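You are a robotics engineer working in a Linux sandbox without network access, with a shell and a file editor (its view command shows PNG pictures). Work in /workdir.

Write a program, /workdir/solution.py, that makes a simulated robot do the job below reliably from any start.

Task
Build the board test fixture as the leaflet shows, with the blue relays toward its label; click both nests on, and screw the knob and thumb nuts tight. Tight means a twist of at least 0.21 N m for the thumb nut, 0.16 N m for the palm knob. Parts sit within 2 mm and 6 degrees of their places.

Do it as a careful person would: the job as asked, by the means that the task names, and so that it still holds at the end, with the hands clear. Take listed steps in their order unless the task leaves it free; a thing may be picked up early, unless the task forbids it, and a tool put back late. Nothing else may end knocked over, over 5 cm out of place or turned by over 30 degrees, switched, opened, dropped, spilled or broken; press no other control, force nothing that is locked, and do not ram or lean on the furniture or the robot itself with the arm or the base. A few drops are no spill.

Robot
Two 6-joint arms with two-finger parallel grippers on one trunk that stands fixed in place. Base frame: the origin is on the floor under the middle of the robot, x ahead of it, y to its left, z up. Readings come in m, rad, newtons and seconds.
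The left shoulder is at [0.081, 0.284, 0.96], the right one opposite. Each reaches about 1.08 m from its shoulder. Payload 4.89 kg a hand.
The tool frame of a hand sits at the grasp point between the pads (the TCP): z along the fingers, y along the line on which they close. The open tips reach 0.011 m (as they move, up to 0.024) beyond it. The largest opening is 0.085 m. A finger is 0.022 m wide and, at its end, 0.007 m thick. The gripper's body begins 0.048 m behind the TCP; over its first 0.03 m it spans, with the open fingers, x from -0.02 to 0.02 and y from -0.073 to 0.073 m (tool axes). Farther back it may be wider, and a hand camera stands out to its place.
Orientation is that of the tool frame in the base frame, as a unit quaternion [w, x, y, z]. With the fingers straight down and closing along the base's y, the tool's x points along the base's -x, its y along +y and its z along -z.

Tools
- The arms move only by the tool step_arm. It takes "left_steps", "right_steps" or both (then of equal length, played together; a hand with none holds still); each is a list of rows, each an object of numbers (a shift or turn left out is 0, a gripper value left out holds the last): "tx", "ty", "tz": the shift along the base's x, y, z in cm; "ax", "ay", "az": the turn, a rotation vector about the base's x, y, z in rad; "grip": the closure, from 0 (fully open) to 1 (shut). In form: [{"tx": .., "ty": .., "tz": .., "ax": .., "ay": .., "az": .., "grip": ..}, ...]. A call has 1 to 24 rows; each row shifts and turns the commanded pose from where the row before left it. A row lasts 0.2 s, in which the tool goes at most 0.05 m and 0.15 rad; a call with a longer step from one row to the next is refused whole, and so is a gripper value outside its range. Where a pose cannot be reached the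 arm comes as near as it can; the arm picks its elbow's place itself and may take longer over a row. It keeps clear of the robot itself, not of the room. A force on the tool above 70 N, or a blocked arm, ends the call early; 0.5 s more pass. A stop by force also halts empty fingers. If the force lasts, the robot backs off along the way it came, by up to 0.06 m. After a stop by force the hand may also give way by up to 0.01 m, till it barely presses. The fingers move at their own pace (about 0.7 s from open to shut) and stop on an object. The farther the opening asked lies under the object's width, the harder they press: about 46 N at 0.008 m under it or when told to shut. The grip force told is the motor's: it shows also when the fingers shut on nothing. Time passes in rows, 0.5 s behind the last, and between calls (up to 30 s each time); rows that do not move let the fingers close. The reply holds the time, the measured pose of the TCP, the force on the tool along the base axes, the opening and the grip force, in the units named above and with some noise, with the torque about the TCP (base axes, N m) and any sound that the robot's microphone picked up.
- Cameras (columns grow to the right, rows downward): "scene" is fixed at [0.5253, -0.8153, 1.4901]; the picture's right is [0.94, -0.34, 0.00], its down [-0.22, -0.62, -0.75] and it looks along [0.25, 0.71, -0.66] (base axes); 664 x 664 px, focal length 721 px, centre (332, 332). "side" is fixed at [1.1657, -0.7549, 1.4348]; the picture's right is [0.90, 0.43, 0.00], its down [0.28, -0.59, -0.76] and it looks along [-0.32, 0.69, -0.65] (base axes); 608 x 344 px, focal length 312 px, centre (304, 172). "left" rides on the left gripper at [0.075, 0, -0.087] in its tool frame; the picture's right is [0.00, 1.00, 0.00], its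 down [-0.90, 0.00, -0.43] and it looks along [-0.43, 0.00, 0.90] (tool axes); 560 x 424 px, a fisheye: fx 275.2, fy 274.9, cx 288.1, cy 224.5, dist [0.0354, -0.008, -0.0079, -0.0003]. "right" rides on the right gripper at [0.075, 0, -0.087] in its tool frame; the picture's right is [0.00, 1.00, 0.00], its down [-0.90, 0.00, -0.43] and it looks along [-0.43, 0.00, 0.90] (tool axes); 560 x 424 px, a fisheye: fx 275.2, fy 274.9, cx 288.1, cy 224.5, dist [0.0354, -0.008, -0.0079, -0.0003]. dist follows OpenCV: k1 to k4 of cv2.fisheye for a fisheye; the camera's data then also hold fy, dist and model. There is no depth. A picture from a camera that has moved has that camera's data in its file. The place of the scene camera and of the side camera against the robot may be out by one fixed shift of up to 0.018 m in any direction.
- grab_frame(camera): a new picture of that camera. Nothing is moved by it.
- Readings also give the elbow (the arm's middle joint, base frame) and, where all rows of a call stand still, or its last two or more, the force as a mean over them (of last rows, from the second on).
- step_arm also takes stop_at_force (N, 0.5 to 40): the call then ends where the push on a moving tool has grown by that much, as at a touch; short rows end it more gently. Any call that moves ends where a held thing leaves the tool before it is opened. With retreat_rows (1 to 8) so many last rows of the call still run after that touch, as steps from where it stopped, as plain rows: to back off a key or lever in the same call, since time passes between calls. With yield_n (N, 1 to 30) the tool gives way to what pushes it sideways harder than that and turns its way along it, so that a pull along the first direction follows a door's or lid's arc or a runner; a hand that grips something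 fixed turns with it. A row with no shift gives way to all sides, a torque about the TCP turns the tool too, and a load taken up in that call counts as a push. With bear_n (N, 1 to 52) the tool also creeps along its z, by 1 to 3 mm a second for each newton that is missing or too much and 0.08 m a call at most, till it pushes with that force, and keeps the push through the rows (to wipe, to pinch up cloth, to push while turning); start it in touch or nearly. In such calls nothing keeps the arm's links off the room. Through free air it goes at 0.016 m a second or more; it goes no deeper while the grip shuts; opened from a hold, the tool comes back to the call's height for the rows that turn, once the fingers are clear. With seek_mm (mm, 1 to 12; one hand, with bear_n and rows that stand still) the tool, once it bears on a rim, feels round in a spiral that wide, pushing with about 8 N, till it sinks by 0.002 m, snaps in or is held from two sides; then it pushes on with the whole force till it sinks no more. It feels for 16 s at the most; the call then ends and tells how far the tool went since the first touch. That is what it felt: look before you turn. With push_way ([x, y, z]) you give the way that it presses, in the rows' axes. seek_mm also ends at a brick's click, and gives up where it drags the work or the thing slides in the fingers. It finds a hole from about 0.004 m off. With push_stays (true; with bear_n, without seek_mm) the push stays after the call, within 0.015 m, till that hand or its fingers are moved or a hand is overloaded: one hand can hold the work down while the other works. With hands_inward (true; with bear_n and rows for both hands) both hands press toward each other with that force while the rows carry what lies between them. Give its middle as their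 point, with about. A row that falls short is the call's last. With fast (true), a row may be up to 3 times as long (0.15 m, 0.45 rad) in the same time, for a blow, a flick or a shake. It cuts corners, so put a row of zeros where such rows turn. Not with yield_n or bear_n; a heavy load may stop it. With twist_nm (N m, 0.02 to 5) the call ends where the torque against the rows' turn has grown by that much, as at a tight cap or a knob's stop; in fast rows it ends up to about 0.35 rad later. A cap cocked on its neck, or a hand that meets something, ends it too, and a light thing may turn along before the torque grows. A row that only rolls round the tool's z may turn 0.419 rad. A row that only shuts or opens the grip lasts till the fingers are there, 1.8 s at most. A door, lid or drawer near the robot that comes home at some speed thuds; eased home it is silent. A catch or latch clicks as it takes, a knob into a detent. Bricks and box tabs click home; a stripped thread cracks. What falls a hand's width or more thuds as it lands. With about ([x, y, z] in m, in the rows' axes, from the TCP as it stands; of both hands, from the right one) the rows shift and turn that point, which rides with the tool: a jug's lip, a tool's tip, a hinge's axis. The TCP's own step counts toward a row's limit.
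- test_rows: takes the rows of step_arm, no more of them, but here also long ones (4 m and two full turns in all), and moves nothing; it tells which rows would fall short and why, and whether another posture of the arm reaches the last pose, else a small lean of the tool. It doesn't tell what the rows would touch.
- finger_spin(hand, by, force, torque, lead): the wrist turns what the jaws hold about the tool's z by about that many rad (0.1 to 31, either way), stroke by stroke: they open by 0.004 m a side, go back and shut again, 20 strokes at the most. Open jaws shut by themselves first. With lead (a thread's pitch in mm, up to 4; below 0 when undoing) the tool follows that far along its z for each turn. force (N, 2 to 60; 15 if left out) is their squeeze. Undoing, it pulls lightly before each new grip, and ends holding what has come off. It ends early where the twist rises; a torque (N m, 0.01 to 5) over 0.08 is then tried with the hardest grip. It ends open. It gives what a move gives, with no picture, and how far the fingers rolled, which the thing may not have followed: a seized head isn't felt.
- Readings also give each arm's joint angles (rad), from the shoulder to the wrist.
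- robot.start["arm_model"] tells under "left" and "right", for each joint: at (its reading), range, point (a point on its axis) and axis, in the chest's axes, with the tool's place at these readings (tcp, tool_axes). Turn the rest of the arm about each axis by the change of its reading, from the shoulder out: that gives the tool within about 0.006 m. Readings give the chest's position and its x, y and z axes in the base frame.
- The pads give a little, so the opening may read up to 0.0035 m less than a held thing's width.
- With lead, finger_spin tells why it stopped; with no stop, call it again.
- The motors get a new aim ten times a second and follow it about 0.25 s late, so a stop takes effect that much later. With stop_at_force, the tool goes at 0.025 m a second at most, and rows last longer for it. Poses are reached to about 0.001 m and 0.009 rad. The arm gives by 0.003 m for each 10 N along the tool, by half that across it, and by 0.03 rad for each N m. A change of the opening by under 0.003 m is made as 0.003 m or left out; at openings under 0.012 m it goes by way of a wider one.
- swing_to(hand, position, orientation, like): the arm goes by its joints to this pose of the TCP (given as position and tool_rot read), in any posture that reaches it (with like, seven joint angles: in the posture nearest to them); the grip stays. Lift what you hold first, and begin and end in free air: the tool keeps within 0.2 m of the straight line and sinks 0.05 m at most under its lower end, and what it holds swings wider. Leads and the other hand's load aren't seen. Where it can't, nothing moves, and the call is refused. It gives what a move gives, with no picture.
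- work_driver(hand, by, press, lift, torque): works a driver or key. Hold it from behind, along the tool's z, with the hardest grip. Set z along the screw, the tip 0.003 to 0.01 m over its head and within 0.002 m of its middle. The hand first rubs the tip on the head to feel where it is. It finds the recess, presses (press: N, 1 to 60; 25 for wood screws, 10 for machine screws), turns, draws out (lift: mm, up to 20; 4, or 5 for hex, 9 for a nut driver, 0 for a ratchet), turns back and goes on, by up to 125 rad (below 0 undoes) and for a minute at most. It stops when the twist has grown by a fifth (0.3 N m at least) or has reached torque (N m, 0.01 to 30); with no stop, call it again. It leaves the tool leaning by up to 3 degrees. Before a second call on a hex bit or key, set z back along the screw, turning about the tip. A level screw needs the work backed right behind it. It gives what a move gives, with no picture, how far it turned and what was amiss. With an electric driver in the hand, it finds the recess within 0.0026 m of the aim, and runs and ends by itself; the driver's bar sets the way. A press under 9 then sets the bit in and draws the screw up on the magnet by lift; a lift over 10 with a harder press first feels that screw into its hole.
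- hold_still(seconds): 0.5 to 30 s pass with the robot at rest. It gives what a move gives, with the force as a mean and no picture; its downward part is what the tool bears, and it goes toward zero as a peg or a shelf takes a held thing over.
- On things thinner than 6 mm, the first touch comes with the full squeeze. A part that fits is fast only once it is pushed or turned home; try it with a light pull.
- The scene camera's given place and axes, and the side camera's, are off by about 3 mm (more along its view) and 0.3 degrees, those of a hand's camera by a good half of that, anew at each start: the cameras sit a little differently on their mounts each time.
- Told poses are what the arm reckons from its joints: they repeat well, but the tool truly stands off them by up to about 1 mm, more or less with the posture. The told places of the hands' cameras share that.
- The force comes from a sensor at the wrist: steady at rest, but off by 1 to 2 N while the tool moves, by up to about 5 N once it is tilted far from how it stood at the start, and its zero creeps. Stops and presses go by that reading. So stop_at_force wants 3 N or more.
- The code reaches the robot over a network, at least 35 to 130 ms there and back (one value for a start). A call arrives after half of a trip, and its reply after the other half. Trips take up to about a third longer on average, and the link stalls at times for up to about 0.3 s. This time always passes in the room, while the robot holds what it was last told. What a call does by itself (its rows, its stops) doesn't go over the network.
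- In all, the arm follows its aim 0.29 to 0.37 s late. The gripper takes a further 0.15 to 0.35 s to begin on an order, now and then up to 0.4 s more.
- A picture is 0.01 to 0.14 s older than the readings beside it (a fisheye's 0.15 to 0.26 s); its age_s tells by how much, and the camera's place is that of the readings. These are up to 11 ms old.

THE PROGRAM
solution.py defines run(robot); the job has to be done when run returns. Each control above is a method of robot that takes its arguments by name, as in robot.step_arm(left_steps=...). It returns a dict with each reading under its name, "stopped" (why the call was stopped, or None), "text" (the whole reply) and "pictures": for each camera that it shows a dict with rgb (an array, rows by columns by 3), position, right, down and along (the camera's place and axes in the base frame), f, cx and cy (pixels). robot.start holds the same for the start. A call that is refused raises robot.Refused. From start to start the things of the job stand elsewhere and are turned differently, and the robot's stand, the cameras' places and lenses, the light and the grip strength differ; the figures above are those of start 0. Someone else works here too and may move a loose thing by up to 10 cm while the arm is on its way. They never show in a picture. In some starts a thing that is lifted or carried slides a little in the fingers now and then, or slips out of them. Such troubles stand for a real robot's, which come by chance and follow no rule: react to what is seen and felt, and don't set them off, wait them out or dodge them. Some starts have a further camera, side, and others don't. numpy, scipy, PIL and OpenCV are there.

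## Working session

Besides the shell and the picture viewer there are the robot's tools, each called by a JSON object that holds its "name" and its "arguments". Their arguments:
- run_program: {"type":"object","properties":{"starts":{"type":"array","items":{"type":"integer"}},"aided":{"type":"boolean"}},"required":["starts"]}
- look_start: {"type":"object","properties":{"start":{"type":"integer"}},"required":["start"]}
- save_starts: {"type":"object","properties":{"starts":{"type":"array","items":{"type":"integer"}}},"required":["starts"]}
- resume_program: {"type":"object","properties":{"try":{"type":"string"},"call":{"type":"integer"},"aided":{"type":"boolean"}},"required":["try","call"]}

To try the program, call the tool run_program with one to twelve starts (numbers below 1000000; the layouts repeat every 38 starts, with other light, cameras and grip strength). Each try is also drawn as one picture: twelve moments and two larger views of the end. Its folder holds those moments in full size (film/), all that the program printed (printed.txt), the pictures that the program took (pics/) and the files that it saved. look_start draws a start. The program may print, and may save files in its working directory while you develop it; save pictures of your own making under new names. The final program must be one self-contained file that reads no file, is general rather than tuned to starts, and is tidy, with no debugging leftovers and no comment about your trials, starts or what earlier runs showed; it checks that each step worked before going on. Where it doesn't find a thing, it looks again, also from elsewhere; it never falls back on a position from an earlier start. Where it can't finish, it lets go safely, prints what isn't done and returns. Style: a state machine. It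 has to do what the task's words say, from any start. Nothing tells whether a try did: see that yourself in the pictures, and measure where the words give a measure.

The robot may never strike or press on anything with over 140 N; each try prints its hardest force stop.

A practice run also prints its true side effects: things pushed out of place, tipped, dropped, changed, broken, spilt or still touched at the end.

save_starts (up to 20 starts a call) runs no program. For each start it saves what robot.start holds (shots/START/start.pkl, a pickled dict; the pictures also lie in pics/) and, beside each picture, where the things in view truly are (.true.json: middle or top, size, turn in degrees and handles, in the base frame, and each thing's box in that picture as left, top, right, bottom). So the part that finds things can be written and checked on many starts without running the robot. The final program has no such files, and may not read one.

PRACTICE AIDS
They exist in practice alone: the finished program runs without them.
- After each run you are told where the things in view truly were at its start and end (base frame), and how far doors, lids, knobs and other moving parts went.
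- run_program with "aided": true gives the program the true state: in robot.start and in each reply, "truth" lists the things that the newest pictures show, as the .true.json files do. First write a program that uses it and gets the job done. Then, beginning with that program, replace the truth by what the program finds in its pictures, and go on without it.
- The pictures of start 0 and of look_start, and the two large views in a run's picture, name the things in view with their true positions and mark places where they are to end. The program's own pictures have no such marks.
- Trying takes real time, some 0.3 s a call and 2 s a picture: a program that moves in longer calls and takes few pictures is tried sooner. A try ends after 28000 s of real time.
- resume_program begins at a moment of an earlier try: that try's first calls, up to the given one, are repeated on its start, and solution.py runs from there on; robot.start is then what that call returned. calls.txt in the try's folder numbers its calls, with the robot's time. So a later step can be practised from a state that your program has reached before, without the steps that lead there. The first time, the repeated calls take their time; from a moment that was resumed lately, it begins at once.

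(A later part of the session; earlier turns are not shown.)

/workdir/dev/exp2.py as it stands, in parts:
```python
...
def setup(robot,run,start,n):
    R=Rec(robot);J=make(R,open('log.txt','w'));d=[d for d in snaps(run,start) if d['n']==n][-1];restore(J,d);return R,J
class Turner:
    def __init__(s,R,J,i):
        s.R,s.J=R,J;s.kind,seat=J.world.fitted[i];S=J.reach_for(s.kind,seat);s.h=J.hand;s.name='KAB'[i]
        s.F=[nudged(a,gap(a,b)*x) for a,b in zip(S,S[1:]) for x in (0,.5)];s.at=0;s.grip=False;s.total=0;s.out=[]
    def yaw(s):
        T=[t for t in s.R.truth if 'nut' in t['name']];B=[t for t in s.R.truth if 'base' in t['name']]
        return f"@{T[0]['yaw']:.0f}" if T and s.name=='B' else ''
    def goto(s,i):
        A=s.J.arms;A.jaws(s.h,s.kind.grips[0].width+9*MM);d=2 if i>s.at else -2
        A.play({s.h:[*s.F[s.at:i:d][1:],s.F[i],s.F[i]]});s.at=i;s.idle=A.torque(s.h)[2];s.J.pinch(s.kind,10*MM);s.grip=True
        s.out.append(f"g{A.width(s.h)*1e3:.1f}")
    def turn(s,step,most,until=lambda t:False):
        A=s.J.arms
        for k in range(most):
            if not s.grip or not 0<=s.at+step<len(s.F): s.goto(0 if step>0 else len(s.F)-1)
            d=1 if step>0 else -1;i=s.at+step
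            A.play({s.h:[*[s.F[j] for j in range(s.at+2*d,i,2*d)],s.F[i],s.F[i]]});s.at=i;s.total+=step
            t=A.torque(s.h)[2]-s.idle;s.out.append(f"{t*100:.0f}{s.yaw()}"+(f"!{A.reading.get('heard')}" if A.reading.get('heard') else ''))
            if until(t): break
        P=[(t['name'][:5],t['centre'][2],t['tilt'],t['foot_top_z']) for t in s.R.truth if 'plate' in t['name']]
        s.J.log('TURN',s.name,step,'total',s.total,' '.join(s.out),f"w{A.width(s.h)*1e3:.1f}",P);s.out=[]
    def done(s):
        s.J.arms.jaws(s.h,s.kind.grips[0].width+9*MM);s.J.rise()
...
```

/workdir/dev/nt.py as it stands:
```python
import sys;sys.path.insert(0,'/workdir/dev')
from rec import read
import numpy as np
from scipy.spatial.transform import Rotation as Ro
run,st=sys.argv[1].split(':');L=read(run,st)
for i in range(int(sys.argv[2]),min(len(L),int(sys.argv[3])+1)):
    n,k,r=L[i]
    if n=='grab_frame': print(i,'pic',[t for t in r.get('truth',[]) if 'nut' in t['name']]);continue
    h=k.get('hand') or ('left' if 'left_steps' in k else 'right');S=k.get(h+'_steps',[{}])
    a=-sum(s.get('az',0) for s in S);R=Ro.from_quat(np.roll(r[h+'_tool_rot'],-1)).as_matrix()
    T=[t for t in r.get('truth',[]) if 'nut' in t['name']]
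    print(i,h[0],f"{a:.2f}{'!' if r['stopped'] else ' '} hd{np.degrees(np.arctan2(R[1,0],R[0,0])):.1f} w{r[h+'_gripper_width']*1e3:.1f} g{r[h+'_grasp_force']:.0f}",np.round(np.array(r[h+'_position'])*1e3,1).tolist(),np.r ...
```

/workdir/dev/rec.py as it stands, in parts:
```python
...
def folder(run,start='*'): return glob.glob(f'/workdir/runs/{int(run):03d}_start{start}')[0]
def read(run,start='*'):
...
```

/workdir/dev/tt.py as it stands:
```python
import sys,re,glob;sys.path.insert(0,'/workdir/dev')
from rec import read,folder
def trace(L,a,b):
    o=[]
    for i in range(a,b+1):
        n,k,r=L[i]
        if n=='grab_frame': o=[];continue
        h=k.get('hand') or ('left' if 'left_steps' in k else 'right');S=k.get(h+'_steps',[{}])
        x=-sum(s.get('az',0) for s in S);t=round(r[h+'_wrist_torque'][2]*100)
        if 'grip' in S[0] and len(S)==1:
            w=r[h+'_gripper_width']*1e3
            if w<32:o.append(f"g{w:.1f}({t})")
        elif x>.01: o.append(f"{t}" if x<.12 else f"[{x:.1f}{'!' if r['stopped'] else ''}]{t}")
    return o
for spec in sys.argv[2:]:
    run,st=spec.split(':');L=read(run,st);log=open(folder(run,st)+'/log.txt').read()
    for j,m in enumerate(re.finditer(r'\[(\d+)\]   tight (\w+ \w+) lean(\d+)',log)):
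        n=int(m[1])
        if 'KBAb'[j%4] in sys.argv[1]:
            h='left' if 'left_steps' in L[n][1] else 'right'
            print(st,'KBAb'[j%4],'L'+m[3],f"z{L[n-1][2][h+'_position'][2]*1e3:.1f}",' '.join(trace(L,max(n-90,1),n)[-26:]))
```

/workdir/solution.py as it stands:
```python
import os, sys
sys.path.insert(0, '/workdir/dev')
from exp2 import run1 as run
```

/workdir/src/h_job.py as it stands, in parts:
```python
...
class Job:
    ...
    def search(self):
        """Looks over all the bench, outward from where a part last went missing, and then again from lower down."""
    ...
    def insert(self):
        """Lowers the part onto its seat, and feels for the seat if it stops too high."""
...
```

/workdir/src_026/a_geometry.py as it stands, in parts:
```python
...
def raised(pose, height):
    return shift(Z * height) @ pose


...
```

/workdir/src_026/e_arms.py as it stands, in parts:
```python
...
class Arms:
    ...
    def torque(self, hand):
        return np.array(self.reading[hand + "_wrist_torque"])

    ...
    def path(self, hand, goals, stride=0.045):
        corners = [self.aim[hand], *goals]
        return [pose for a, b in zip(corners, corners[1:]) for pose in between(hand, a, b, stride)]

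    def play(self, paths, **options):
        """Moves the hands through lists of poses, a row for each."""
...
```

```bash
cd /workdir && python3 dev/nt.py 28:116 76 160 | awk 'NR<20 || NR%4==0' | cut -c1-110; python3 - <<'E'
import sys;sys.path.insert(0,'/workdir/dev')
from rec import read
L=read(28,116)
for i in (80,81,94,150,158,160): print(i,[(t['name'][:7],t['foot_top_z'],t['tilt']) for t in L[i][2]['truth'] if t['name'].split()[-1] in('base','plate','nut','sleeve')])
E
```

```text
76 l 0.43  hd141.6 w25.7 g34 [736.4, -141.6, 855.7] [-7, -2, -4] [0.1, 0.06, 0.02]  
77 l 0.42  hd117.6 w25.7 g34 [736.8, -141.4, 855.6] [-7, 0, -3] [0.09, -0.05, 0.01]  
78 l 0.42  hd93.5 w25.7 g34 [737.1, -141.3, 855.6] [-2, 2, -9] [0.08, 0.13, 0.04]  
79 l 0.42  hd69.4 w25.7 g34 [736.3, -141.2, 855.6] [2, 2, -13] [0.12, 0.19, 0.07]  
80 l 0.42  hd45.4 w25.7 g34 [735.8, -141.5, 855.4] [0, 4, -15] [0.08, 0.1, 0.09]  
81 l 0.42  hd22.3 w27.7 g46 [734.8, -141.4, 855.5] [-2, 3, -14] [0.13, 0.06, 0.56]  
82 l 0.08  hd17.6 w28.1 g46 [735.5, -142.3, 855.5] [-2, 4, -15] [0.0, 0.11, 0.52]  
83 l 0.07  hd13.1 w28.1 g46 [735.2, -141.8, 856.7] [-1, 3, -15] [-0.01, 0.03, 0.33]  
84 l 0.07  hd9.2 w28.1 g46 [736.0, -142.2, 857.1] [-1, 1, -14] [-0.01, 0.06, 0.22]  
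85 l 0.07  hd5.3 w27.7 g46 [736.0, -142.4, 857.2] [-1, 1, -13] [-0.01, 0.02, 0.15]  
86 l 0.07  hd1.0 w27.3 g46 [735.9, -142.1, 857.8] [1, -2, -13] [-0.12, 0.0, 0.07]  
87 l 0.07  hd-3.1 w26.9 g46 [735.7, -142.6, 857.3] [1, -3, -12] [-0.11, 0.0, -0.02]  
88 l 0.07  hd-6.9 w26.1 g45 [735.2, -142.7, 857.6] [-2, -4, -10] [-0.19, 0.04, 0.01]  
89 l 0.00  hd-6.9 w35.9 g0 [735.1, -142.9, 857.4] [0, 0, -1] [-0.09, 0.02, -0.02]  
90 l -3.36  hd-174.3 w35.9 g0 [735.6, -139.4, 859.6] [0, 0, 0] [-0.05, 0.03, -0.01]  
91 l -2.17  hd-50.1 w35.9 g0 [735.8, -141.8, 856.1] [0, 0, 0] [-0.08, 0.06, 0.0]  
92 l 0.00  hd-50.3 w26.5 g37 [734.7, -142.7, 856.5] [-2, -2, 0] [-0.11, 0.1, -0.03]  
93 l 0.07  hd-53.2 w26.1 g36 [734.9, -142.8, 856.5] [-3, -4, 0] [-0.08, 0.08, 0.3]  
94 l 0.08  hd-57.0 w26.5 g38 [735.0, -143.5, 856.3] [-3, -7, 0] [-0.26, 0.07, 0.7]  
95 l -0.05  hd-55.3 w26.1 g37 [734.9, -143.1, 856.3] [-3, -12, 0] [-0.25, 0.0, -0.01]  
99 l 2.17  hd-6.4 w35.9 g0 [736.4, -140.7, 857.0] [0, 0, 0] [-0.03, 0.03, -0.01]  
103 l -0.07  hd5.2 w26.1 g37 [736.0, -142.4, 857.3] [2, -9, 1] [-0.48, -0.09, -0.06]  
107 l -0.14  hd25.2 w26.1 g37 [735.7, -141.9, 857.6] [6, -12, 4] [-0.5, -0.07, -0.05]  
111 l -0.14  hd57.4 w26.1 g37 [735.5, -141.4, 857.7] [3, -11, 10] [-0.38, -0.01, -0.05]  
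115 l 0.07  hd77.8 w26.1 g37 [735.1, -141.3, 857.6] [-2, -6, 14] [-0.22, -0.07, 0.01]  
119 l 0.07  hd61.4 w26.1 g45 [735.4, -141.3, 857.4] [-3, -2, 18] [-0.1, 0.02, 0.04]  
123 l 0.07  hd45.5 w26.1 g46 [735.7, -141.6, 857.3] [-4, -2, 22] [0.0, 0.11, 0.03]  
127 l 0.07  hd29.3 w26.1 g45 [735.8, -142.0, 856.9] [-2, -4, 23] [-0.15, 0.04, 0.06]  
131 l 0.07  hd13.2 w25.7 g45 [736.0, -142.3, 856.7] [3, -8, 21] [-0.19, -0.01, 0.06]  
135 l 0.07  hd-2.7 w26.1 g46 [736.0, -142.4, 856.5] [4, -12, 21] [-0.47, -0.08, 0.08]  
139 l -2.18  hd-49.5 w37.1 g0 [733.7, -140.6, 851.8] [2, -1, 8] [0.0, 0.05, -0.07]  
143 l 0.07  hd-61.8 w27.3 g39 [735.7, -141.9, 852.9] [-7, 4, -6] [0.03, 0.09, 0.02]  
147 l 0.07  hd-78.2 w26.9 g38 [736.5, -141.1, 856.0] [1, 6, -19] [0.02, 0.12, 0.04]  
151 l 0.07  hd-94.0 w26.1 g43 [736.0, -142.3, 856.3] [2, 4, -19] [-0.11, -0.05, 0.06]  
155 l 0.07  hd-109.8 w26.1 g43 [736.1, -142.2, 857.6] [2, 3, -18] [-0.28, -0.26, 0.05]  
159 l 0.00  hd-122.1 w36.7 g0 [735.0, -142.1, 858.6] [0, 0, -1] [-0.08, 0.04, -0.01]  
80 [('fixture', [0.74, 0.843], 0), ('probe p', [0.783, 0.791], 0), ('press p', [0.821, 0.84], 0), ('spring ', [0.791, 0.821], 0), ('spring ', [0.791, 0.821], 0), ('thumb n', [0.829, 0.844], 0)]
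81 [('fixture', [0.74, 0.843], 0), ('probe p', [0.783, 0.791], 0), ('press p', [0.821, 0.84], 0), ('spring ', [0.791, 0.821], 0), ('spring ', [0.791, 0.821], 0), ('thumb n', [0.829, 0.844], 0)]
94 [('fixture', [0.74, 0.843], 0), ('probe p', [0.783, 0.791], 0), ('press p', [0.821, 0.84], 0), ('spring ', [0.791, 0.821], 0), ('spring ', [0.791, 0.821], 0), ('thumb n', [0.829, 0.844], 0)]
150 [('fixture', [0.74, 0.846], 1), ('probe p', [0.783, 0.793], 1), ('press p', [0.821, 0.842], 1), ('spring ', [0.793, 0.823], 1), ('spring ', [0.791, 0.821], 1), ('thumb n', [0.829, 0.845], 1)]
158 [('fixture', [0.74, 0.847], 1), ('probe p', [0.783, 0.795], 1), ('press p', [0.821, 0.844], 1), ('spring ', [0.794, 0.825], 1), ('spring ', [0.791, 0.822], 1), ('thumb n', [0.829, 0.845], 1)]
160 [('fixture', [0.74, 0.843], 0), ('probe p', [0.783, 0.791], 0), ('press p', [0.821, 0.84], 0), ('spring ', [0.791, 0.821], 0), ('spring ', [0.791, 0.821], 0), ('thumb n', [0.829, 0.844], 0)]
```

```bash
cd /workdir && python3 - <<'E'
s=open('dev/exp2.py').read()
s=s.replace('''s.out.append(f"{t*100:.0f}{s.yaw()}"+''','''fz=A.reading[s.h+'_wrist_force'][2];s.out.append(f"{t*100:.0f}{s.yaw()}"+(f"z{fz:.0f}" if abs(fz)>7 else '')+''')
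s=s.replace("s.idle=A.torque(s.h)[2];","s.idle=s.idle0;").replace("s.at=0;s.grip=False;","s.at=0;s.idle0=J.arms.torque(s.h)[2];s.grip=False;")
s+='''
def run2(robot):
    R,J=setup(robot,27,116,601)
    hard=lambda t:t>.5
    A=Turner(R,J,-2);A.turn(6,9,lambda t:t>.09);A.turn(2,40,lambda t:t>.36);A.done()
    B=Turner(R,J,-1);B.turn(2,40,hard);B.turn(-2,8);B.turn(2,20,hard);B.done()
    A=Turner(R,J,-2);A.turn(-1,6);A.turn(-2,10);A.turn(2,20,hard);A.done()
    B=Turner(R,J,-1);B.turn(-1,6);B.turn(-2,10);B.done()
'''
open('dev/exp2.py','w').write(s)
E
sed -i 's/run1/run2/' solution.py; sed -n '/^def plan_stroke/,$p' src/g_plan.py
```

```text
def plan_stroke(world, kind, seat):
    """A hand and the longest run of its tool poses that turn a seated knob or nut clockwise, leaning if it must."""
    grip, seated, space, options = kind.grips[0], world.base.pose @ seat, Space(world), []
    clockwise = np.array([turn(-Z * angle) for angle in np.arange(0, 13, STROKE_STEP)])
    for hand, tilt in itertools.product(HANDS, TILTS[:11]):
        tool = holding(grip, seated, tilt)
        tool = raised(tool, too_deep(grip, inverse(tool) @ seated))
        tools = seated @ clockwise @ inverse(seated) @ tool
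        free = (np.isfinite(space.strain(hand, tools) + space.strain(hand, raised(tools, 0.03)))
                & (space.lift(apply(tools, cloud(hand_shape(grip.width + 9 * MM))), 2) < -MM))
        run = max(np.split(np.arange(len(free)), np.flatnonzero(~free)), key=len)[1:]
        if len(run) > 4:
            options.append((len(run) / (1 + 6 * abs(tilt)) - space.strain(hand, tools[run]).mean(), hand, tools[run]))
    if not options:
        raise Setback(f"no way to turn the {kind.name}")
    return best(options)[1:]
```

{"name": "resume_program", "arguments": {"try": "027_start116", "call": 601, "aided": true}}

```text
start 116: the program ran to its end; ended at 1403 s after 160 calls; force stops 0; side effects: none; picture: runs/029_start116/film.png
truly, at the start (base frame, m): fixture base middle [0.758, -0.072, 0.791], turned -109.0 degrees; relay board middle [0.548, -0.367, 0.753], turned -156.0 degrees; brass pillar middle [0.565, 0.285, 0.76], turned -174.0 degrees; brass pillar middle [0.624, 0.279, 0.751], turned -150.0 degrees; brass pillar middle [0.89, 0.136, 0.76], turned -60.0 degrees; brass pillar middle [0.839, 0.358, 0.76], turned 51.0 degrees; probe plate middle [0.784, -0.31, 0.764], turned -96.0 degrees; press plate middle [0.694, -0.3, 0.769], turned -96.0 degrees; probe block middle [0.873, -0.023, 0.749], turned -52.0 degrees; spring sleeve middle [0.557, 0.389, 0.755], turned 97.0 degrees; presser pin middle [0.87, 0.314, 0.756], turned -89.0 degrees; probe block middle [0.641, 0.165, 0.749], turned 144.0 degrees; spring sleeve middle [0.578, 0.085, 0.755], turned 152.0 degrees; presser pin middle [0.792, 0.084, 0.756], turned -179.0 degrees; board nest middle [0.625, 0.273, 0.745], turned -125.0 degrees; thumb nut middle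 [0.651, -0.457, 0.747], turned -36.0 degrees
truly, at the end (base frame, m): fixture base middle [0.759, -0.071, 0.791], turned -110.0 degrees; relay board middle [0.759, -0.071, 0.768], turned -110.0 degrees; brass pillar middle [0.795, -0.029, 0.77], turned 114.0 degrees; brass pillar middle [0.759, -0.126, 0.77], turned -65.0 degrees; brass pillar middle [0.759, -0.016, 0.77], turned -35.0 degrees; brass pillar middle [0.724, -0.113, 0.77], turned -5.0 degrees; probe plate middle [0.759, -0.071, 0.787], turned -110.0 degrees; press plate middle [0.759, -0.071, 0.83], turned -110.0 degrees; probe block middle [0.751, -0.095, 0.79], turned 70.0 degrees; spring sleeve middle [0.734, -0.14, 0.806], turned 34.0 degrees; presser pin middle [0.75, -0.096, 0.823], turned -161.0 degrees; probe block middle [0.769, -0.046, 0.79], turned -110.0 degrees; presser pin middle [0.768, -0.046, 0.823], turned -177.0 degrees; board nest middle [0.768, -0.046, 0.797], turned -110.0 degrees; thumb nut middle [0.785, -0.002, 0.837], turned 81.0 degrees; board nest middle [0.751, -0.095, 0.797], turned 70.0 degrees
```

```bash
cd /workdir && cat runs/029_start116/log.txt | sed 's/\[(.probe.*//'
```

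```text
[7]   base [-0.4, -1.3, -0.6, 0.0, -0.0, -0.1]
[20] TURN A 6 total 54 g26.1 2 3 1 1 0 2 0 2 3 w25.7 
[42] TURN A 2 total 90 5 5 6z-9 6z-9 6z-10 6z-12 9z-12 6z-12 8z-13 9z-12 12z-15 12z-17 g26.1 15 18 21 25 29 37 w26.1 
[51]   base [1.0, 1.1, -0.1, 0.2, -0.0, 0.7]
[79] TURN B 2 total 48 g27.7 7@126 9@118 6@110 8@102 8@94 9@86 8@78 10@70 9@61 10@54 13@45 15@37 18@29 18@22 21@14 28@6 35@-2 35@-7 37@-9z-10 12@-10z-15 -13@-10z-13 45@-12z-14 50@-20z-14 65@-27z-14 w26.1 
[87] TURN B -2 total 32 -50@-23z-14 -39@-14z-15 -24@-6z-14 -25@2z-14 -21@10z-16 -18@19z-16 -19@26z-14 -13@34z-14 w26.1 
[94] TURN B 2 total 46 17@27z-15 18@19z-14 26@11z-13 24@3z-13 32@-5z-12 41@-12z-12 51@-20z-12 w26.1 
[101]   base [-0.5, 1.6, 0.2, -0.0, 0.0, -2.1]
[112] TURN A -1 total -6 g26.9 -13 -48 -54 -46 -49 -44z-7 w26.1 
[122] TURN A -2 total -26 -38 -34z-8 -25z-8 -20z-7 -22 -22z-7 -13z-8 -6z-11 -10z-9 -10 w26.1 
[131] TURN A 2 total -8 11z-8 15z-8 20 18 20 34 29 40 51 w26.1 
[137]   base [0.3, -1.2, -0.4, -0.1, 0.1, 0.3]
[148] TURN B -1 total -6 g26.5 -15@-19 -28@-16 -26@-12 -24@-7 -21@-3 -15@1 w26.1 
[158] TURN B -2 total -26 -15@9 -11@17 -9@25 -10@33 -8@41 -6@49 -5@57 -5@65 -5@73 -4@81 w26.1 
```

```bash
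cd /workdir && cat > dev/tv.py <<'E'
import sys,re,glob;sys.path.insert(0,'/workdir/dev')
from rec import read,folder
import numpy as np
from scipy.spatial.transform import Rotation as Ro
def hd(r,h):
    R=Ro.from_quat(np.roll(r[h+'_tool_rot'],-1)).as_matrix();return np.degrees(np.arctan2(R[1,0],R[0,0]))
for spec in sys.argv[1:]:
    run,st=spec.split(':');L=read(run,st);log=open(folder(run,st)+'/log.txt').read()
    ins=[int(m[1]) for m in re.finditer(r'\[(\d+)\] insert > release',log)][-2:]
    def nut(i):
        T=[t for t in L[i][2].get('truth') or [] if 'nut' in t['name']];return T[0] if T else None
    def base(i):
        T=[t for t in L[i][2].get('truth') or [] if 'base' in t['name']];return T[0]['yaw'] if T else None
    if 'tight thumb' not in log: continue
    which=next((k for k,i in enumerate(ins) if nut(i) and nut(i)['centre'][2]>.83),None)
    if which is None: continue
    tot=0;prev=nut(ins[which])['yaw'];o=[];zs={}
    for i in range(ins[which]+1,len(L)):
        n,k,r=L[i];t=nut(i)
        if not t or n=='grab_frame': continue
        if 'PROBE' in log and i>int(re.search(r'\[(\d+)\] withdraw',log)[1]): break
        h='left' if 'left_steps' in k else 'right';S=k[h+'_steps'];a=-np.degrees(sum(s.get('az',0) for s in S))
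        on=r[h+'_grasp_force']>5 and np.linalg.norm(np.array(r[h+'_position'][:2])-t['centre'][:2])<.02
        exp=a*(.5 if r['stopped'] else 1) if on else 0
        d=(prev-t['yaw']-exp+180)%360-180+exp;tot+=d;prev=t['yaw']
        zs.setdefault((t['centre'][2],t['foot_top_z'][0]),round(tot))
        if on and 1<a<8: o.append(f"{r[h+'_wrist_torque'][2]*100:.0f}@{tot:.0f}")
    print(st,'AB'[which],'z0',nut(ins[which])['centre'][2],' '.join(o[-22::2]),o[-1],list(zs.items())[-3:])
E
python3 dev/tv.py 25:76 25:82 25:87 25:88 25:95 25:98 25:102 25:103 25:109 25:113 25:143 27:116 27:121 24:81 24:86 24:91 24:94 24:104 24:107 24:108 24:110 24:112
```

```text
76 A z0 0.844 8@2044 4@2052 7@2060 16@2120 17@2128 16@2136 21@2145 23@2153 25@2160 26@2168 31@2175 39@2178 [((0.837, 0.83), 1870), ((0.837, 0.829), 2040), ((0.836, 0.829), 2115)]
82 A z0 0.844 3@1994 4@2002 6@2010 10@2161 12@2169 16@2177 16@2185 20@2193 23@2201 25@2209 37@2213 [((0.837, 0.83), 1895), ((0.837, 0.829), 1993), ((0.836, 0.829), 2157)]
87 A z0 0.844 6@2049 7@2057 6@2065 17@2121 20@2129 21@2138 24@2146 29@2154 41@2161 41@2161 [((0.837, 0.83), 1877), ((0.837, 0.829), 2045), ((0.836, 0.829), 2121)]
88 B z0 0.844 20@2263 24@2271 22@2279 30@2286 22@2286 -2@2287 16@2286 27@2290 16@2290 6@2290 25@2291 56@2293 [((0.837, 0.829), 2015), ((0.836, 0.829), 2152), ((0.836, 0.828), 2263)]
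95 B z0 0.844 5@1871 3@1879 4@1887 17@2108 21@2116 29@2123 18@2131 39@2138 37@2145 50@2153 43@2153 [((0.837, 0.83), 1867), ((0.837, 0.829), 1970), ((0.836, 0.829), 2105)]
98 A z0 0.844 9@1860 6@1868 20@2116 23@2124 23@2132 23@2140 25@2147 23@2148 7@2148 23@2150 35@2157 72@2158 [((0.837, 0.83), 1844), ((0.837, 0.829), 1948), ((0.836, 0.829), 2108)]
102 A z0 0.844 32@2168 36@2176 44@2180 [((0.838, 0.831), 1565), ((0.837, 0.83), 1877), ((0.836, 0.829), 2165)]
103 A z0 0.844 6@2045 6@2053 6@2061 10@2225 15@2233 21@2242 23@2250 79@2250 [((0.837, 0.83), 1874), ((0.837, 0.829), 2040), ((0.836, 0.829), 2145)]
109 B z0 0.844 -1@1899 9@2208 8@2217 11@2224 9@2232 9@2240 18@2251 20@2259 24@2267 27@2274 37@2282 56@2282 [((0.837, 0.829), 1984), ((0.836, 0.829), 2145), ((0.836, 0.828), 2217)]
113 B z0 0.844 6@2192 13@2242 5@2244 9@2244 18@2251 22@2259 24@2266 29@2274 32@2281 35@2289 34@2293 65@2293 [((0.837, 0.83), 1879), ((0.836, 0.829), 2172), ((0.836, 0.828), 2262)]
143 B z0 0.844 8@1906 8@1918 8@1926 13@2154 22@2163 28@2171 25@2179 31@2187 39@2195 40@2199 40@2199 [((0.837, 0.83), 1878), ((0.837, 0.829), 1930), ((0.836, 0.829), 2091)]
116 B z0 0.844 4@2045 3@2053 14@2195 14@2203 18@2211 28@2219 27@2227 34@2235 38@2243 15@2243 -3@2243 38@2243 [((0.837, 0.83), 1906), ((0.837, 0.829), 2029), ((0.836, 0.829), 2134)]
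121 B z0 0.844 30@2303 35@2311 37@2316 32@2318 22@2319 4@2319 25@2319 44@2326 26@2326 7@2326 25@2326 69@2326 [((0.837, 0.829), 2024), ((0.836, 0.829), 2185), ((0.836, 0.828), 2261)]
81 A z0 0.844 0@1977 2@1985 4@1993 19@2206 16@2206 -8@2206 66@2206 66@2206 [((0.837, 0.83), 1877), ((0.837, 0.829), 1973), ((0.836, 0.829), 2158)]
86 B z0 0.844 5@2177 7@2185 8@2193 8@2217 9@2225 10@2232 12@2240 14@2248 24@2264 29@2272 39@2279 38@2280 [((0.837, 0.83), 1882), ((0.836, 0.829), 2172), ((0.836, 0.828), 2259)]
91 A z0 0.844 34@2137 41@2145 50@2149 [((0.838, 0.831), 1554), ((0.837, 0.83), 1867), ((0.836, 0.829), 2133)]
94 A z0 0.844 8@2116 7@2124 11@2131 22@2156 17@2164 38@2171 38@2171 [((0.837, 0.83), 1870), ((0.837, 0.829), 2111), ((0.836, 0.829), 2119)]
104 B z0 0.844 22@2138 28@2146 27@2150 17@2151 -4@2151 23@2152 32@2159 25@2161 25@2161 4@2161 26@2162 48@2164 [((0.837, 0.83), 1878), ((0.837, 0.829), 1930), ((0.836, 0.829), 2111)]
107 A z0 0.844 4@1930 4@1939 4@1947 10@2098 13@2107 17@2115 18@2123 19@2131 34@2159 67@2160 [((0.837, 0.83), 1878), ((0.837, 0.829), 1930), ((0.836, 0.829), 2097)]
108 B z0 0.844 0@1947 0@1955 8@2236 8@2244 8@2252 10@2260 16@2277 21@2285 23@2293 26@2301 68@2305 41@2306 [((0.837, 0.829), 1930), ((0.836, 0.829), 2116), ((0.836, 0.828), 2228)]
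110 B z0 0.844 6@1877 16@2177 17@2184 22@2192 21@2193 5@2193 27@2196 30@2203 35@2211 18@2215 5@2215 51@2215 [((0.837, 0.83), 1857), ((0.837, 0.829), 2042), ((0.836, 0.829), 2122)]
112 B z0 0.844 12@2238 16@2246 15@2254 20@2261 31@2284 26@2291 28@2299 29@2306 35@2314 -5@2318 31@2318 40@2321 [((0.837, 0.829), 2019), ((0.836, 0.829), 2147), ((0.836, 0.828), 2261)]
```

```bash
cd /workdir && python3 - <<'E'
import sys,re;sys.path.insert(0,'/workdir/dev')
from rec import read,folder
import numpy as np
for run,st in [(25,82),(25,103),(24,81),(24,94),(24,107),(25,98),(24,108),(25,109),(25,113),(27,121),(24,110),(25,88),(24,112),(24,104)]:
    L=read(run,st);n=int(re.search(r'\[(\d+)\] withdraw',open(folder(run,st)+'/log.txt').read())[1])
    T={}
    for i in range(n-40,n):
        for t in L[i][2]['truth']: T[t['name']]=t
    nu,p,b=T['thumb nut'],T['press plate'],T['fixture base'];d=np.subtract(nu['centre'],b['centre'])[:2]
    side=np.sign(d@[np.cos(np.radians(b['yaw'])),np.sin(np.radians(b['yaw']))])
    rel=(nu['yaw']-p['yaw'])%360
    print(st,side,'plate-base',(p['yaw']-b['yaw'])%360,'rel',rel,rel%30,rel%45,rel%22.5,rel%36)
E
python3 dev/tt.py BAb 24:81 24:86 24:91 24:94 24:104 24:107 24:108 24:110 24:112
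```

```text
82 -1.0 plate-base 0.0 rel 206.0 26.0 26.0 3.5 26.0
103 -1.0 plate-base 180.0 rel 265.0 25.0 40.0 17.5 13.0
81 -1.0 plate-base 180.0 rel 298.0 28.0 28.0 5.5 10.0
94 -1.0 plate-base 0.0 rel 204.0 24.0 24.0 1.5 24.0
107 1.0 plate-base 180.0 rel 48.0 18.0 3.0 3.0 12.0
98 1.0 plate-base 180.0 rel 269.0 29.0 44.0 21.5 17.0
108 1.0 plate-base 1.0 rel 340.0 10.0 25.0 2.5 16.0
109 1.0 plate-base 0.0 rel 224.0 14.0 44.0 21.5 8.0
113 -1.0 plate-base 180.0 rel 279.0 9.0 9.0 9.0 27.0
121 -1.0 plate-base 180.0 rel 157.0 7.0 22.0 22.0 13.0
110 -1.0 plate-base 0.0 rel 75.0 15.0 30.0 7.5 3.0
88 -1.0 plate-base 180.0 rel 134.0 14.0 44.0 21.5 26.0
112 -1.0 plate-base 180.0 rel 356.0 26.0 41.0 18.5 32.0
104 1.0 plate-base 180.0 rel 204.0 24.0 24.0 1.5 24.0
81 B L0 z856.3 g27.6(-3) 10 6 -4 4 10 13 [1.4!]-14 15 17 21 24 27 30 34 33 40
81 A L0 z855.9 g28.1(-2) 0 2 2 2 4 1 [1.4]6 [1.4]9 [1.4!]-14 19 25 16 -6 -8 19 66
81 b L0 z855.7 g28.1(-11) 22 10 6 -5 -6 53
86 B L0 z856.1 g27.6(-2) 5 4 7 6 8 -3 [1.4!]-13 8 8 9 8 10 11 12 14 14 [1.4!]-22 13 24 30 29 32 39
86 A L0 z855.8 g25.9(3) 10 9 8 10 11 9 [1.4!]-11 16 22 21 24 23 25 26 28 35 31 47
86 b L0 z856.1 g27.6(2) 38
91 B L0 z856.0 g26.0(-2) 24 26 35 33 29 36 34 36 32 44
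91 A L0 z855.6 g26.7(17) 34 39 41 50
91 b L0 z856.2 g26.7(12) 48
94 B L0 z856.2 2 4 2 4 6 [1.4]7 [1.4!]-10 15 16 16 20 18 21 20 21 23 26 23 25 23 25 26 32 37 35 38
94 A L0 z855.4 g27.7(0) 8 8 7 9 11 12 [1.4!]-22 22 27 17 35 38
94 b L0 z855.9 g28.0(0) 33 29 21 10 12 -11 31 40 48
104 B L0 z857.2 g27.9(-1) 1 1 1 1 2 2 [1.4]3 [1.4]6 [1.4!]-23 22 26 28 27 27 26 17 13 -4 -5 23 38
104 A L0 z856.7 g26.5(4) 10 11 10 14 15 17 [1.4!]-28 21 36 32 37
104 b L0 z856.3 -1 g27.5(4) 32 33 25 19 25 12 4 -3 26 48
107 B L0 z854.1 g26.1(0) 0 0 0 1 0 -1 [1.4]1 [1.4]5 [1.4!]-14 11 18 14 16 18 18 20 23 25 25 28 31 34 34 44
107 A L0 z854.3 g26.1(-2) 4 4 4 4 4 4 [1.4]7 [1.4!]-17 10 13 13 15 17 15 18 15 19 [1.4!]-28 24 34 67
107 b L0 z854.0 g26.5(-9) 20 71
108 B L0 z856.3 -1 0 [1.4]0 [1.4]2 [1.4]1 [1.0!]-12 9 8 9 8 8 8 g26.7(2) 9 10 9 [1.4!]-17 16 18 21 20 23 22 26 32 68
108 A L0 z856.5 g26.7(-2) 4 5 6 4 5 4 [1.4]6 [1.4]7 [1.4]8 [0.8]7 g26.4(2) [1.4]12 [1.4!]-14 12 17 22 21 19 30 75
108 b L0 z856.8 -2 g26.0(-19) 41
110 B L1 z856.6 5 3 6 6 4 [1.4]5 [1.4]4 [1.4]3 [1.0!]-9 16 g28.1(0) 17 17 19 22 25 21 16 5 12 27 30 30 33 35 40
110 A L1 z856.4 g26.9(-3) -3 5 7 5 7 6 [1.4]4 [1.4!]-15 13 16 20 13 13 16 20 16 15 61
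110 b L0 z856.1 g27.7(0) 18 12 5 51
112 B L0 z856.1 [1.4]6 [0.8]5 g28.1(1) [1.4]5 [1.4!]-9 14 11 12 18 16 18 15 18 20 [1.4!]-26 26 31 28 26 28 28 33 29 35 35 38
112 A L0 z855.2 1 g28.1(4) 26 29 28 13 -3 -5 18 45
112 b L0 z855.6 g27.1(-6) -5 -4 31 40
```

```bash
cd /workdir && python3 - <<'E'
s=open('dev/exp2.py').read()
s=s.replace("s.at=0;s.idle0","s.F=[raised(f,-k*.07*1.2e-3/6.283) for k,f in enumerate(s.F)];s.at=0;s.idle0")
s+='''
def run3(robot):
    R,J=setup(robot,27,116,601)
    hard=lambda t:t>.4
    B=Turner(R,J,-1);B.turn(6,12,lambda t:t>.09);B.turn(2,50,lambda t:t>.36);B.done()
    A=Turner(R,J,-2);A.turn(10,5);A.grip=False;A.turn(1,50,hard)
    for back in (3,6,12,22):
        A.turn(-1,3);A.turn(-3,back//3-1);A.turn(3,back//3-1,hard);A.turn(1,40,hard)
    A.done()
    B=Turner(R,J,-1);B.turn(-1,8);B.turn(1,20,hard);B.done()
'''
open('dev/exp2.py','w').write(s)
E
sed -i 's/run2/run3/' solution.py
```

```text
(no output)
```

{"name": "resume_program", "arguments": {"try": "027_start116", "call": 601, "aided": true}}

```text
start 116: the program ran to its end; ended at 1356 s after 139 calls; force stops 0; side effects: none; picture: runs/030_start116/film.png
truly, at the start (base frame, m): fixture base middle [0.758, -0.072, 0.791], turned -109.0 degrees; relay board middle [0.548, -0.367, 0.753], turned -156.0 degrees; brass pillar middle [0.565, 0.285, 0.76], turned -174.0 degrees; brass pillar middle [0.624, 0.279, 0.751], turned -150.0 degrees; brass pillar middle [0.89, 0.136, 0.76], turned -60.0 degrees; brass pillar middle [0.839, 0.358, 0.76], turned 51.0 degrees; probe plate middle [0.784, -0.31, 0.764], turned -96.0 degrees; press plate middle [0.694, -0.3, 0.769], turned -96.0 degrees; probe block middle [0.873, -0.023, 0.749], turned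 -52.0 degrees; spring sleeve middle [0.557, 0.389, 0.755], turned 97.0 degrees; presser pin middle [0.87, 0.314, 0.756], turned -89.0 degrees; probe block middle [0.641, 0.165, 0.749], turned 144.0 degrees; spring sleeve middle [0.578, 0.085, 0.755], turned 152.0 degrees; presser pin middle [0.792, 0.084, 0.756], turned -179.0 degrees; board nest middle [0.625, 0.273, 0.745], turned -125.0 degrees; thumb nut middle [0.651, -0.457, 0.747], turned -36.0 degrees
truly, at the end (base frame, m): fixture base middle [0.756, -0.071, 0.791], turned -110.0 degrees; relay board middle [0.757, -0.071, 0.768], turned -111.0 degrees; brass pillar middle [0.756, -0.126, 0.77], turned -66.0 degrees; brass pillar middle [0.757, -0.015, 0.77], turned -36.0 degrees; brass pillar middle [0.721, -0.113, 0.77], turned -5.0 degrees; probe plate middle [0.757, -0.07, 0.787], turned -110.0 degrees; press plate middle [0.756, -0.07, 0.83], turned -110.0 degrees; probe block middle [0.747, -0.095, 0.79], turned 70.0 degrees; spring sleeve middle [0.73, -0.14, 0.806], turned 34.0 degrees; presser pin middle [0.747, -0.095, 0.823], turned -163.0 degrees; probe block middle [0.766, -0.046, 0.79], turned -110.0 degrees; spring sleeve middle [0.782, -0.001, 0.806], turned 146.0 degrees; presser pin middle [0.765, -0.046, 0.823], turned -178.0 degrees; board nest middle [0.766, -0.046, 0.796], turned -110.0 degrees; thumb nut middle [0.782, -0.001, 0.836], turned -90.0 degrees; board nest middle [0.747, -0.095, 0.797], turned 69.0 degrees
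```

```bash
cd /workdir && cat runs/030_start116/log.txt | sed 's/\[(.probe.*//'
```

```text
[3]   base [-0.2, 0.1, 0.1, 0.0, -0.0, 0.0]
[14] TURN B 6 total 42 g27.7 1@109 -1@85 2@61 0@36 3@12 5@-12 11@-37 w27.7 
[25] TURN B 2 total 64 16@-44 17@-51 20@-57 18@-59 20@-59 -1@-59 17@-62 27@-69 34@-77 36@-84 47@-91 w26.1 
[33]   base [-1.1, 1.1, -1.4, 0.1, 0.1, -0.8]
[42] TURN A 10 total 50 g26.1 8 7 7 5 6 w25.7 
[70] TURN A 1 total 74 g28.1 10 9 13 12 12 11 12 14 11 11 16 14 13 12 9 7 -8 10 13 14 13 16 15 47 w26.1 
[73] TURN A -1 total 71 -5 -10 -12 w26.1 
[73] TURN A -3 total 71  w26.1 
[73] TURN A 3 total 71  w26.1 
[77] TURN A 1 total 75 13 15 37 68 w26.5 
[80] TURN A -1 total 72 5 -8 -8 w26.1 
[81] TURN A -3 total 69 -10 w26.1 
[82] TURN A 3 total 72 11 w26.1 
[85] TURN A 1 total 75 15 35 78 w26.5 
[88] TURN A -1 total 72 -4 -12 -15 w26.1 
[91] TURN A -3 total 63 -12 -14 -16 w26.1 
[94] TURN A 3 total 72 2z7 4z8 4 w26.1 
[96] TURN A 1 total 74 5 41 w26.1 
[99] TURN A -1 total 71 -18 -17 -20 w26.1 
[105] TURN A -3 total 53 -17 -14 -10 -13 -12 -13 w26.1 
[111] TURN A 3 total 71 6 10 8 16 13 14 w26.1 
[114] TURN A 1 total 74 15 17 73 w26.5 
[122]   base [-1.5, 0.2, 0.5, 0.0, -0.0, -0.5]
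[135] TURN B -1 total -8 g27.7 -48@-90 -19@-90 -5@-90 7@-90 15@-90 28@-90z9 -7@-90z13 -58@-90z13 w26.1 
[137] TURN B 1 total -6 19@-90z15 72@-90z16 w26.5 
```

```bash
cd /workdir && python3 - <<'E'
s=open('dev/exp2.py').read()
s+='''
def run4(robot):
    R,J=setup(robot,27,116,601)
    A=Turner(R,J,-2);A.turn(10,5);A.done()
    B=Turner(R,J,-1);B.turn(6,3);B.turn(2,50,lambda t:t>.12);B.done()
    A=Turner(R,J,-2);A.turn(1,50,lambda t:t>.25);A.done()
    B=Turner(R,J,-1);B.turn(1,40,lambda t:t>.38);B.done()
    A=Turner(R,J,-2);A.turn(1,40,lambda t:t>.38);A.turn(-1,10);A.turn(1,30,lambda t:t>.6);A.turn(-1,4);A.done()
    B=Turner(R,J,-1);B.turn(-1,10);B.turn(1,30,lambda t:t>.6);B.done()
'''
open('dev/exp2.py','w').write(s)
E
sed -i 's/run3/run4/' solution.py
```

```text
(no output)
```

{"name": "resume_program", "arguments": {"try": "027_start116", "call": 601, "aided": true}}

```text
start 116: the program ran to its end; ended at 1496 s after 222 calls; force stops 0; side effects: none; picture: runs/031_start116/film.png
truly, at the start (base frame, m): fixture base middle [0.758, -0.072, 0.791], turned -109.0 degrees; relay board middle [0.548, -0.367, 0.753], turned -156.0 degrees; brass pillar middle [0.565, 0.285, 0.76], turned -174.0 degrees; brass pillar middle [0.624, 0.279, 0.751], turned -150.0 degrees; brass pillar middle [0.89, 0.136, 0.76], turned -60.0 degrees; brass pillar middle [0.839, 0.358, 0.76], turned 51.0 degrees; probe plate middle [0.784, -0.31, 0.764], turned -96.0 degrees; press plate middle [0.694, -0.3, 0.769], turned -96.0 degrees; probe block middle [0.873, -0.023, 0.749], turned -52.0 degrees; spring sleeve middle [0.557, 0.389, 0.755], turned 97.0 degrees; presser pin middle [0.87, 0.314, 0.756], turned -89.0 degrees; probe block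 middle [0.641, 0.165, 0.749], turned 144.0 degrees; spring sleeve middle [0.578, 0.085, 0.755], turned 152.0 degrees; presser pin middle [0.792, 0.084, 0.756], turned -179.0 degrees; board nest middle [0.625, 0.273, 0.745], turned -125.0 degrees; thumb nut middle [0.651, -0.457, 0.747], turned -36.0 degrees
truly, at the end (base frame, m): fixture base middle [0.759, -0.07, 0.791], turned -111.0 degrees; relay board middle [0.759, -0.071, 0.768], turned -111.0 degrees; brass pillar middle [0.796, -0.029, 0.77], turned 113.0 degrees; brass pillar middle [0.758, -0.126, 0.77], turned -67.0 degrees; brass pillar middle [0.723, -0.112, 0.77], turned -6.0 degrees; probe plate middle [0.759, -0.07, 0.787], turned -111.0 degrees; press plate middle [0.759, -0.07, 0.83], turned -111.0 degrees; probe block middle [0.75, -0.094, 0.79], turned 69.0 degrees; spring sleeve middle [0.732, -0.139, 0.806], turned 32.0 degrees; presser pin middle [0.749, -0.094, 0.823], turned -163.0 degrees; presser pin middle [0.768, -0.046, 0.823], turned -179.0 degrees; board nest middle [0.769, -0.046, 0.796], turned -111.0 degrees; thumb nut middle [0.786, -0.001, 0.836], turned -42.0 degrees; board nest middle [0.75, -0.094, 0.796], turned 68.0 degrees; thumb nut middle [0.732, -0.139, 0.836], turned 161.0 degrees; palm knob middle [0.759, -0.07, 0.845], turned -21.0 degrees
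```

```bash
cd /workdir && cat runs/031_start116/log.txt | sed 's/\[(.probe.*(.press//'; grep TURN runs/030_start116/log.txt | sed 's/total.*(.press//' | awk 'NR%3==0'
```

```text
[7]   base [-0.4, -1.2, -0.7, 0.1, -0.0, -0.1]
[16] TURN A 10 total 50 g26.1 3 3 3 3 5 w26.1 ', 0.83, 0, [0.821, 0.84])]
[25]   base [0.5, 1.2, 0.5, 0.0, -0.0, 0.2]
[32] TURN B 6 total 18 g27.7 4@110 4@85 0@61 w27.7 ', 0.83, 0, [0.821, 0.84])]
[39] TURN B 2 total 32 2@53 2@45 5@37 4@29 6@7 7@-1 13@-9 w26.1 ', 0.83, 0, [0.821, 0.84])]
[47]   base [-0.6, -1.2, -0.8, -0.0, 0.0, -0.2]
[95] TURN A 1 total 44 g28.1 5 5 6 6 6 7 4 7 7 9 7 9 10 12 10 10 11 10 10 11 13 9 4 -2 4 10 11 13 12 14 14 14 15 18 14 17 15 17 18 20 21 23 25 28 w26.1 ', 0.83, 0, [0.82, 0.84])]
[104]   base [-0.7, 0.7, 0.2, 0.2, 0.0, -0.6]
[110] TURN B 1 total 2 g27.3 37@-13 41@-17 w27.3 ', 0.83, 0, [0.82, 0.84])]
[117]   base [-0.2, 0.1, 0.1, 0.0, -0.0, -0.0]
[128] TURN A 1 total 7 g26.1 24 30 32 32 36 34 40 w26.1 ', 0.83, 0, [0.82, 0.84])]
[142] TURN A -1 total -3 -16 -17 -21 -20 -20 -23 -17 g27.3 -6 -12 -21 w26.1 ', 0.83, 0, [0.82, 0.84])]
[162] TURN A 1 total 13 21 22 24 g27.3 -7 12 32 29 33 38 35 35 40 39 40 43 64 w26.5 ', 0.83, 0, [0.82, 0.84])]
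[166] TURN A -1 total 9 4 -30 -27 -21 w26.1 ', 0.83, 0, [0.82, 0.84])]
[173]   base [0.1, 0.1, -0.1, -0.1, 0.0, -0.2]
[188] TURN B -1 total -10 g27.3 -6@-17 5@-17 -25@-16 -22@-12 -18@-8 -21@-4 -19@0 -19@4 -15@8z7 -16@12z10 w26.1 ', 0.83, 0, [0.82, 0.84])]
[220] TURN B 1 total 18 15@9z9 16@5z9 20@2z12 24@-2z11 26@-6z12 32@-10z13 31@-13z12 31@-17z13 35@-20z14 33@-23z14 g26.1 46@-19 39@-23z-9 43@-26z-10 52@-30z-11 58@-32z-14 58@-33z-16 45@-34z-18 38@-35z-18 28@-36z-20 24@-36z-19 25@-36z-17 13@-37z-19 11@-37z-18 -6@-37z-18 -20@-37z-18 13@-37z-18 52@-39z-15 74@-42z-14 w26.5 ', 0.832, 1, [0.82, 0.843])]
[42] TURN A 10 ', 0.83, 0, [0.821, 0.84])]
[73] TURN A -3 ', 0.83, 0, [0.821, 0.84])]
[80] TURN A -1 ', 0.83, 0, [0.821, 0.84])]
[85] TURN A 1 ', 0.83, 0, [0.821, 0.84])]
[94] TURN A 3 ', 0.83, 0, [0.821, 0.84])]
[105] TURN A -3 ', 0.83, 0, [0.821, 0.84])]
[135] TURN B -1 ', 0.83, 0, [0.821, 0.84])]
```

```bash
cd /workdir && python3 - <<'E'
s=open('dev/exp2.py').read()
s=s.replace('''        return f"@{T[0]['yaw']:.0f}" if T and s.name=='B' else \'\'''','''        T=[t for t in s.R.truth if s.kind.name==t['name'] and np.linalg.norm(t['centre'][:2]-s.F[0][:2,3])<.02]
        if not T: return ''
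        z=(T[0]['centre'][2],*T[0]['foot_top_z']);new=z!=getattr(s,'z',0);s.z=z
        return f"@{T[0]['yaw']:.0f}"+(f"<{z[1]*1e3-800:.0f},{z[0]*1e3-800:.0f},{z[2]*1e3-800:.0f}>" if new else '')''')
s=s.replace('''s.total=0;s.out=[]
''','''s.total=0;s.out=[]
        for i in (0,20,40,60,0):
            if s.yaw(): break
            if i!=s.at: J.arms.play({s.h:[*s.F[s.at:i:2 if i>s.at else -2][1:],s.F[i],s.F[i]]});s.at=i
            for c in (s.h,'scene',OTHER[s.h]):
                if not s.yaw(): R.grab_frame(camera=c)
        s.z=0
''')
s+='''
def run5(robot):
    R,J=setup(robot,27,116,601)
    A=Turner(R,J,-2);A.turn(-40,6);A.done()
    B=Turner(R,J,-1);B.turn(10,3);B.turn(2,60,lambda t:t>.5);B.turn(-1,3);B.turn(-2,12);B.turn(2,20,lambda t:t>.38);B.done()
    A=Turner(R,J,-2);A.turn(10,26,lambda t:t>.25);A.turn(2,40,lambda t:t>.45);A.turn(-1,5);A.done()
'''
open('dev/exp2.py','w').write(s)
E
sed -i 's/run4/run5/' solution.py; sed -n 4,26p dev/exp2.py
```

```text
class Turner:
    def __init__(s,R,J,i):
        s.R,s.J=R,J;s.kind,seat=J.world.fitted[i];S=J.reach_for(s.kind,seat);s.h=J.hand;s.name='KAB'[i]
        s.F=[nudged(a,gap(a,b)*x) for a,b in zip(S,S[1:]) for x in (0,.5)];s.F=[raised(f,-k*.07*1.2e-3/6.283) for k,f in enumerate(s.F)];s.at=0;s.idle0=J.arms.torque(s.h)[2];s.grip=False;s.total=0;s.out=[]
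        for i in (0,20,40,60,0):
            if s.yaw(): break
            if i!=s.at: J.arms.play({s.h:[*s.F[s.at:i:2 if i>s.at else -2][1:],s.F[i],s.F[i]]});s.at=i
            for c in (s.h,'scene',OTHER[s.h]):
                if not s.yaw(): R.grab_frame(camera=c)
        s.z=0
    def yaw(s):
        T=[t for t in s.R.truth if 'nut' in t['name']];B=[t for t in s.R.truth if 'base' in t['name']]
        T=[t for t in s.R.truth if s.kind.name==t['name'] and np.linalg.norm(t['centre'][:2]-s.F[0][:2,3])<.02]
        if not T: return ''
        z=(T[0]['centre'][2],*T[0]['foot_top_z']);new=z!=getattr(s,'z',0);s.z=z
        return f"@{T[0]['yaw']:.0f}"+(f"<{z[1]*1e3-800:.0f},{z[0]*1e3-800:.0f},{z[2]*1e3-800:.0f}>" if new else '')
    def goto(s,i):
        A=s.J.arms;A.jaws(s.h,s.kind.grips[0].width+9*MM);d=2 if i>s.at else -2
        A.play({s.h:[*s.F[s.at:i:d][1:],s.F[i],s.F[i]]});s.at=i;s.idle=s.idle0;s.J.pinch(s.kind,10*MM);s.grip=True
        s.out.append(f"g{A.width(s.h)*1e3:.1f}")
    def turn(s,step,most,until=lambda t:False):
        A=s.J.arms
        for k in range(most):
```

{"name": "resume_program", "arguments": {"try": "027_start116", "call": 601, "aided": true}}

```text
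start 116: the program ran to its end; ended at 1571 s after 227 calls; force stops 0; side effects: none; picture: runs/032_start116/film.png
truly, at the start (base frame, m): fixture base middle [0.758, -0.072, 0.791], turned -109.0 degrees; relay board middle [0.548, -0.367, 0.753], turned -156.0 degrees; brass pillar middle [0.565, 0.285, 0.76], turned -174.0 degrees; brass pillar middle [0.624, 0.279, 0.751], turned -150.0 degrees; brass pillar middle [0.89, 0.136, 0.76], turned -60.0 degrees; brass pillar middle [0.839, 0.358, 0.76], turned 51.0 degrees; probe plate middle [0.784, -0.31, 0.764], turned -96.0 degrees; press plate middle [0.694, -0.3, 0.769], turned -96.0 degrees; probe block middle [0.873, -0.023, 0.749], turned -52.0 degrees; spring sleeve middle [0.557, 0.389, 0.755], turned 97.0 degrees; presser pin middle [0.87, 0.314, 0.756], turned -89.0 degrees; probe block middle [0.641, 0.165, 0.749], turned 144.0 degrees; spring sleeve middle [0.578, 0.085, 0.755], turned 152.0 degrees; presser pin middle [0.792, 0.084, 0.756], turned -179.0 degrees; board nest middle [0.625, 0.273, 0.745], turned -125.0 degrees; thumb nut middle [0.651, -0.457, 0.747], turned -36.0 degrees
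truly, at the end (base frame, m): fixture base middle [0.764, -0.072, 0.791], turned -111.0 degrees; relay board middle [0.764, -0.072, 0.768], turned -111.0 degrees; brass pillar middle [0.763, -0.127, 0.77], turned -67.0 degrees; brass pillar middle [0.765, -0.017, 0.77], turned -37.0 degrees; brass pillar middle [0.727, -0.113, 0.77], turned -6.0 degrees; probe plate middle [0.764, -0.072, 0.787], turned -112.0 degrees; press plate middle [0.764, -0.072, 0.83], turned -111.0 degrees; probe block middle [0.755, -0.096, 0.79], turned 68.0 degrees; spring sleeve middle [0.737, -0.141, 0.806], turned 32.0 degrees; presser pin middle [0.755, -0.096, 0.823], turned -141.0 degrees; probe block middle [0.774, -0.047, 0.79], turned -112.0 degrees; presser pin middle [0.773, -0.048, 0.823], turned -171.0 degrees; board nest middle [0.774, -0.048, 0.796], turned -111.0 degrees; thumb nut middle [0.791, -0.003, 0.836], turned -175.0 degrees; board nest middle [0.754, -0.096, 0.797], turned 68.0 degrees; thumb nut middle [0.737, -0.141, 0.836], turned -40.0 degrees
```

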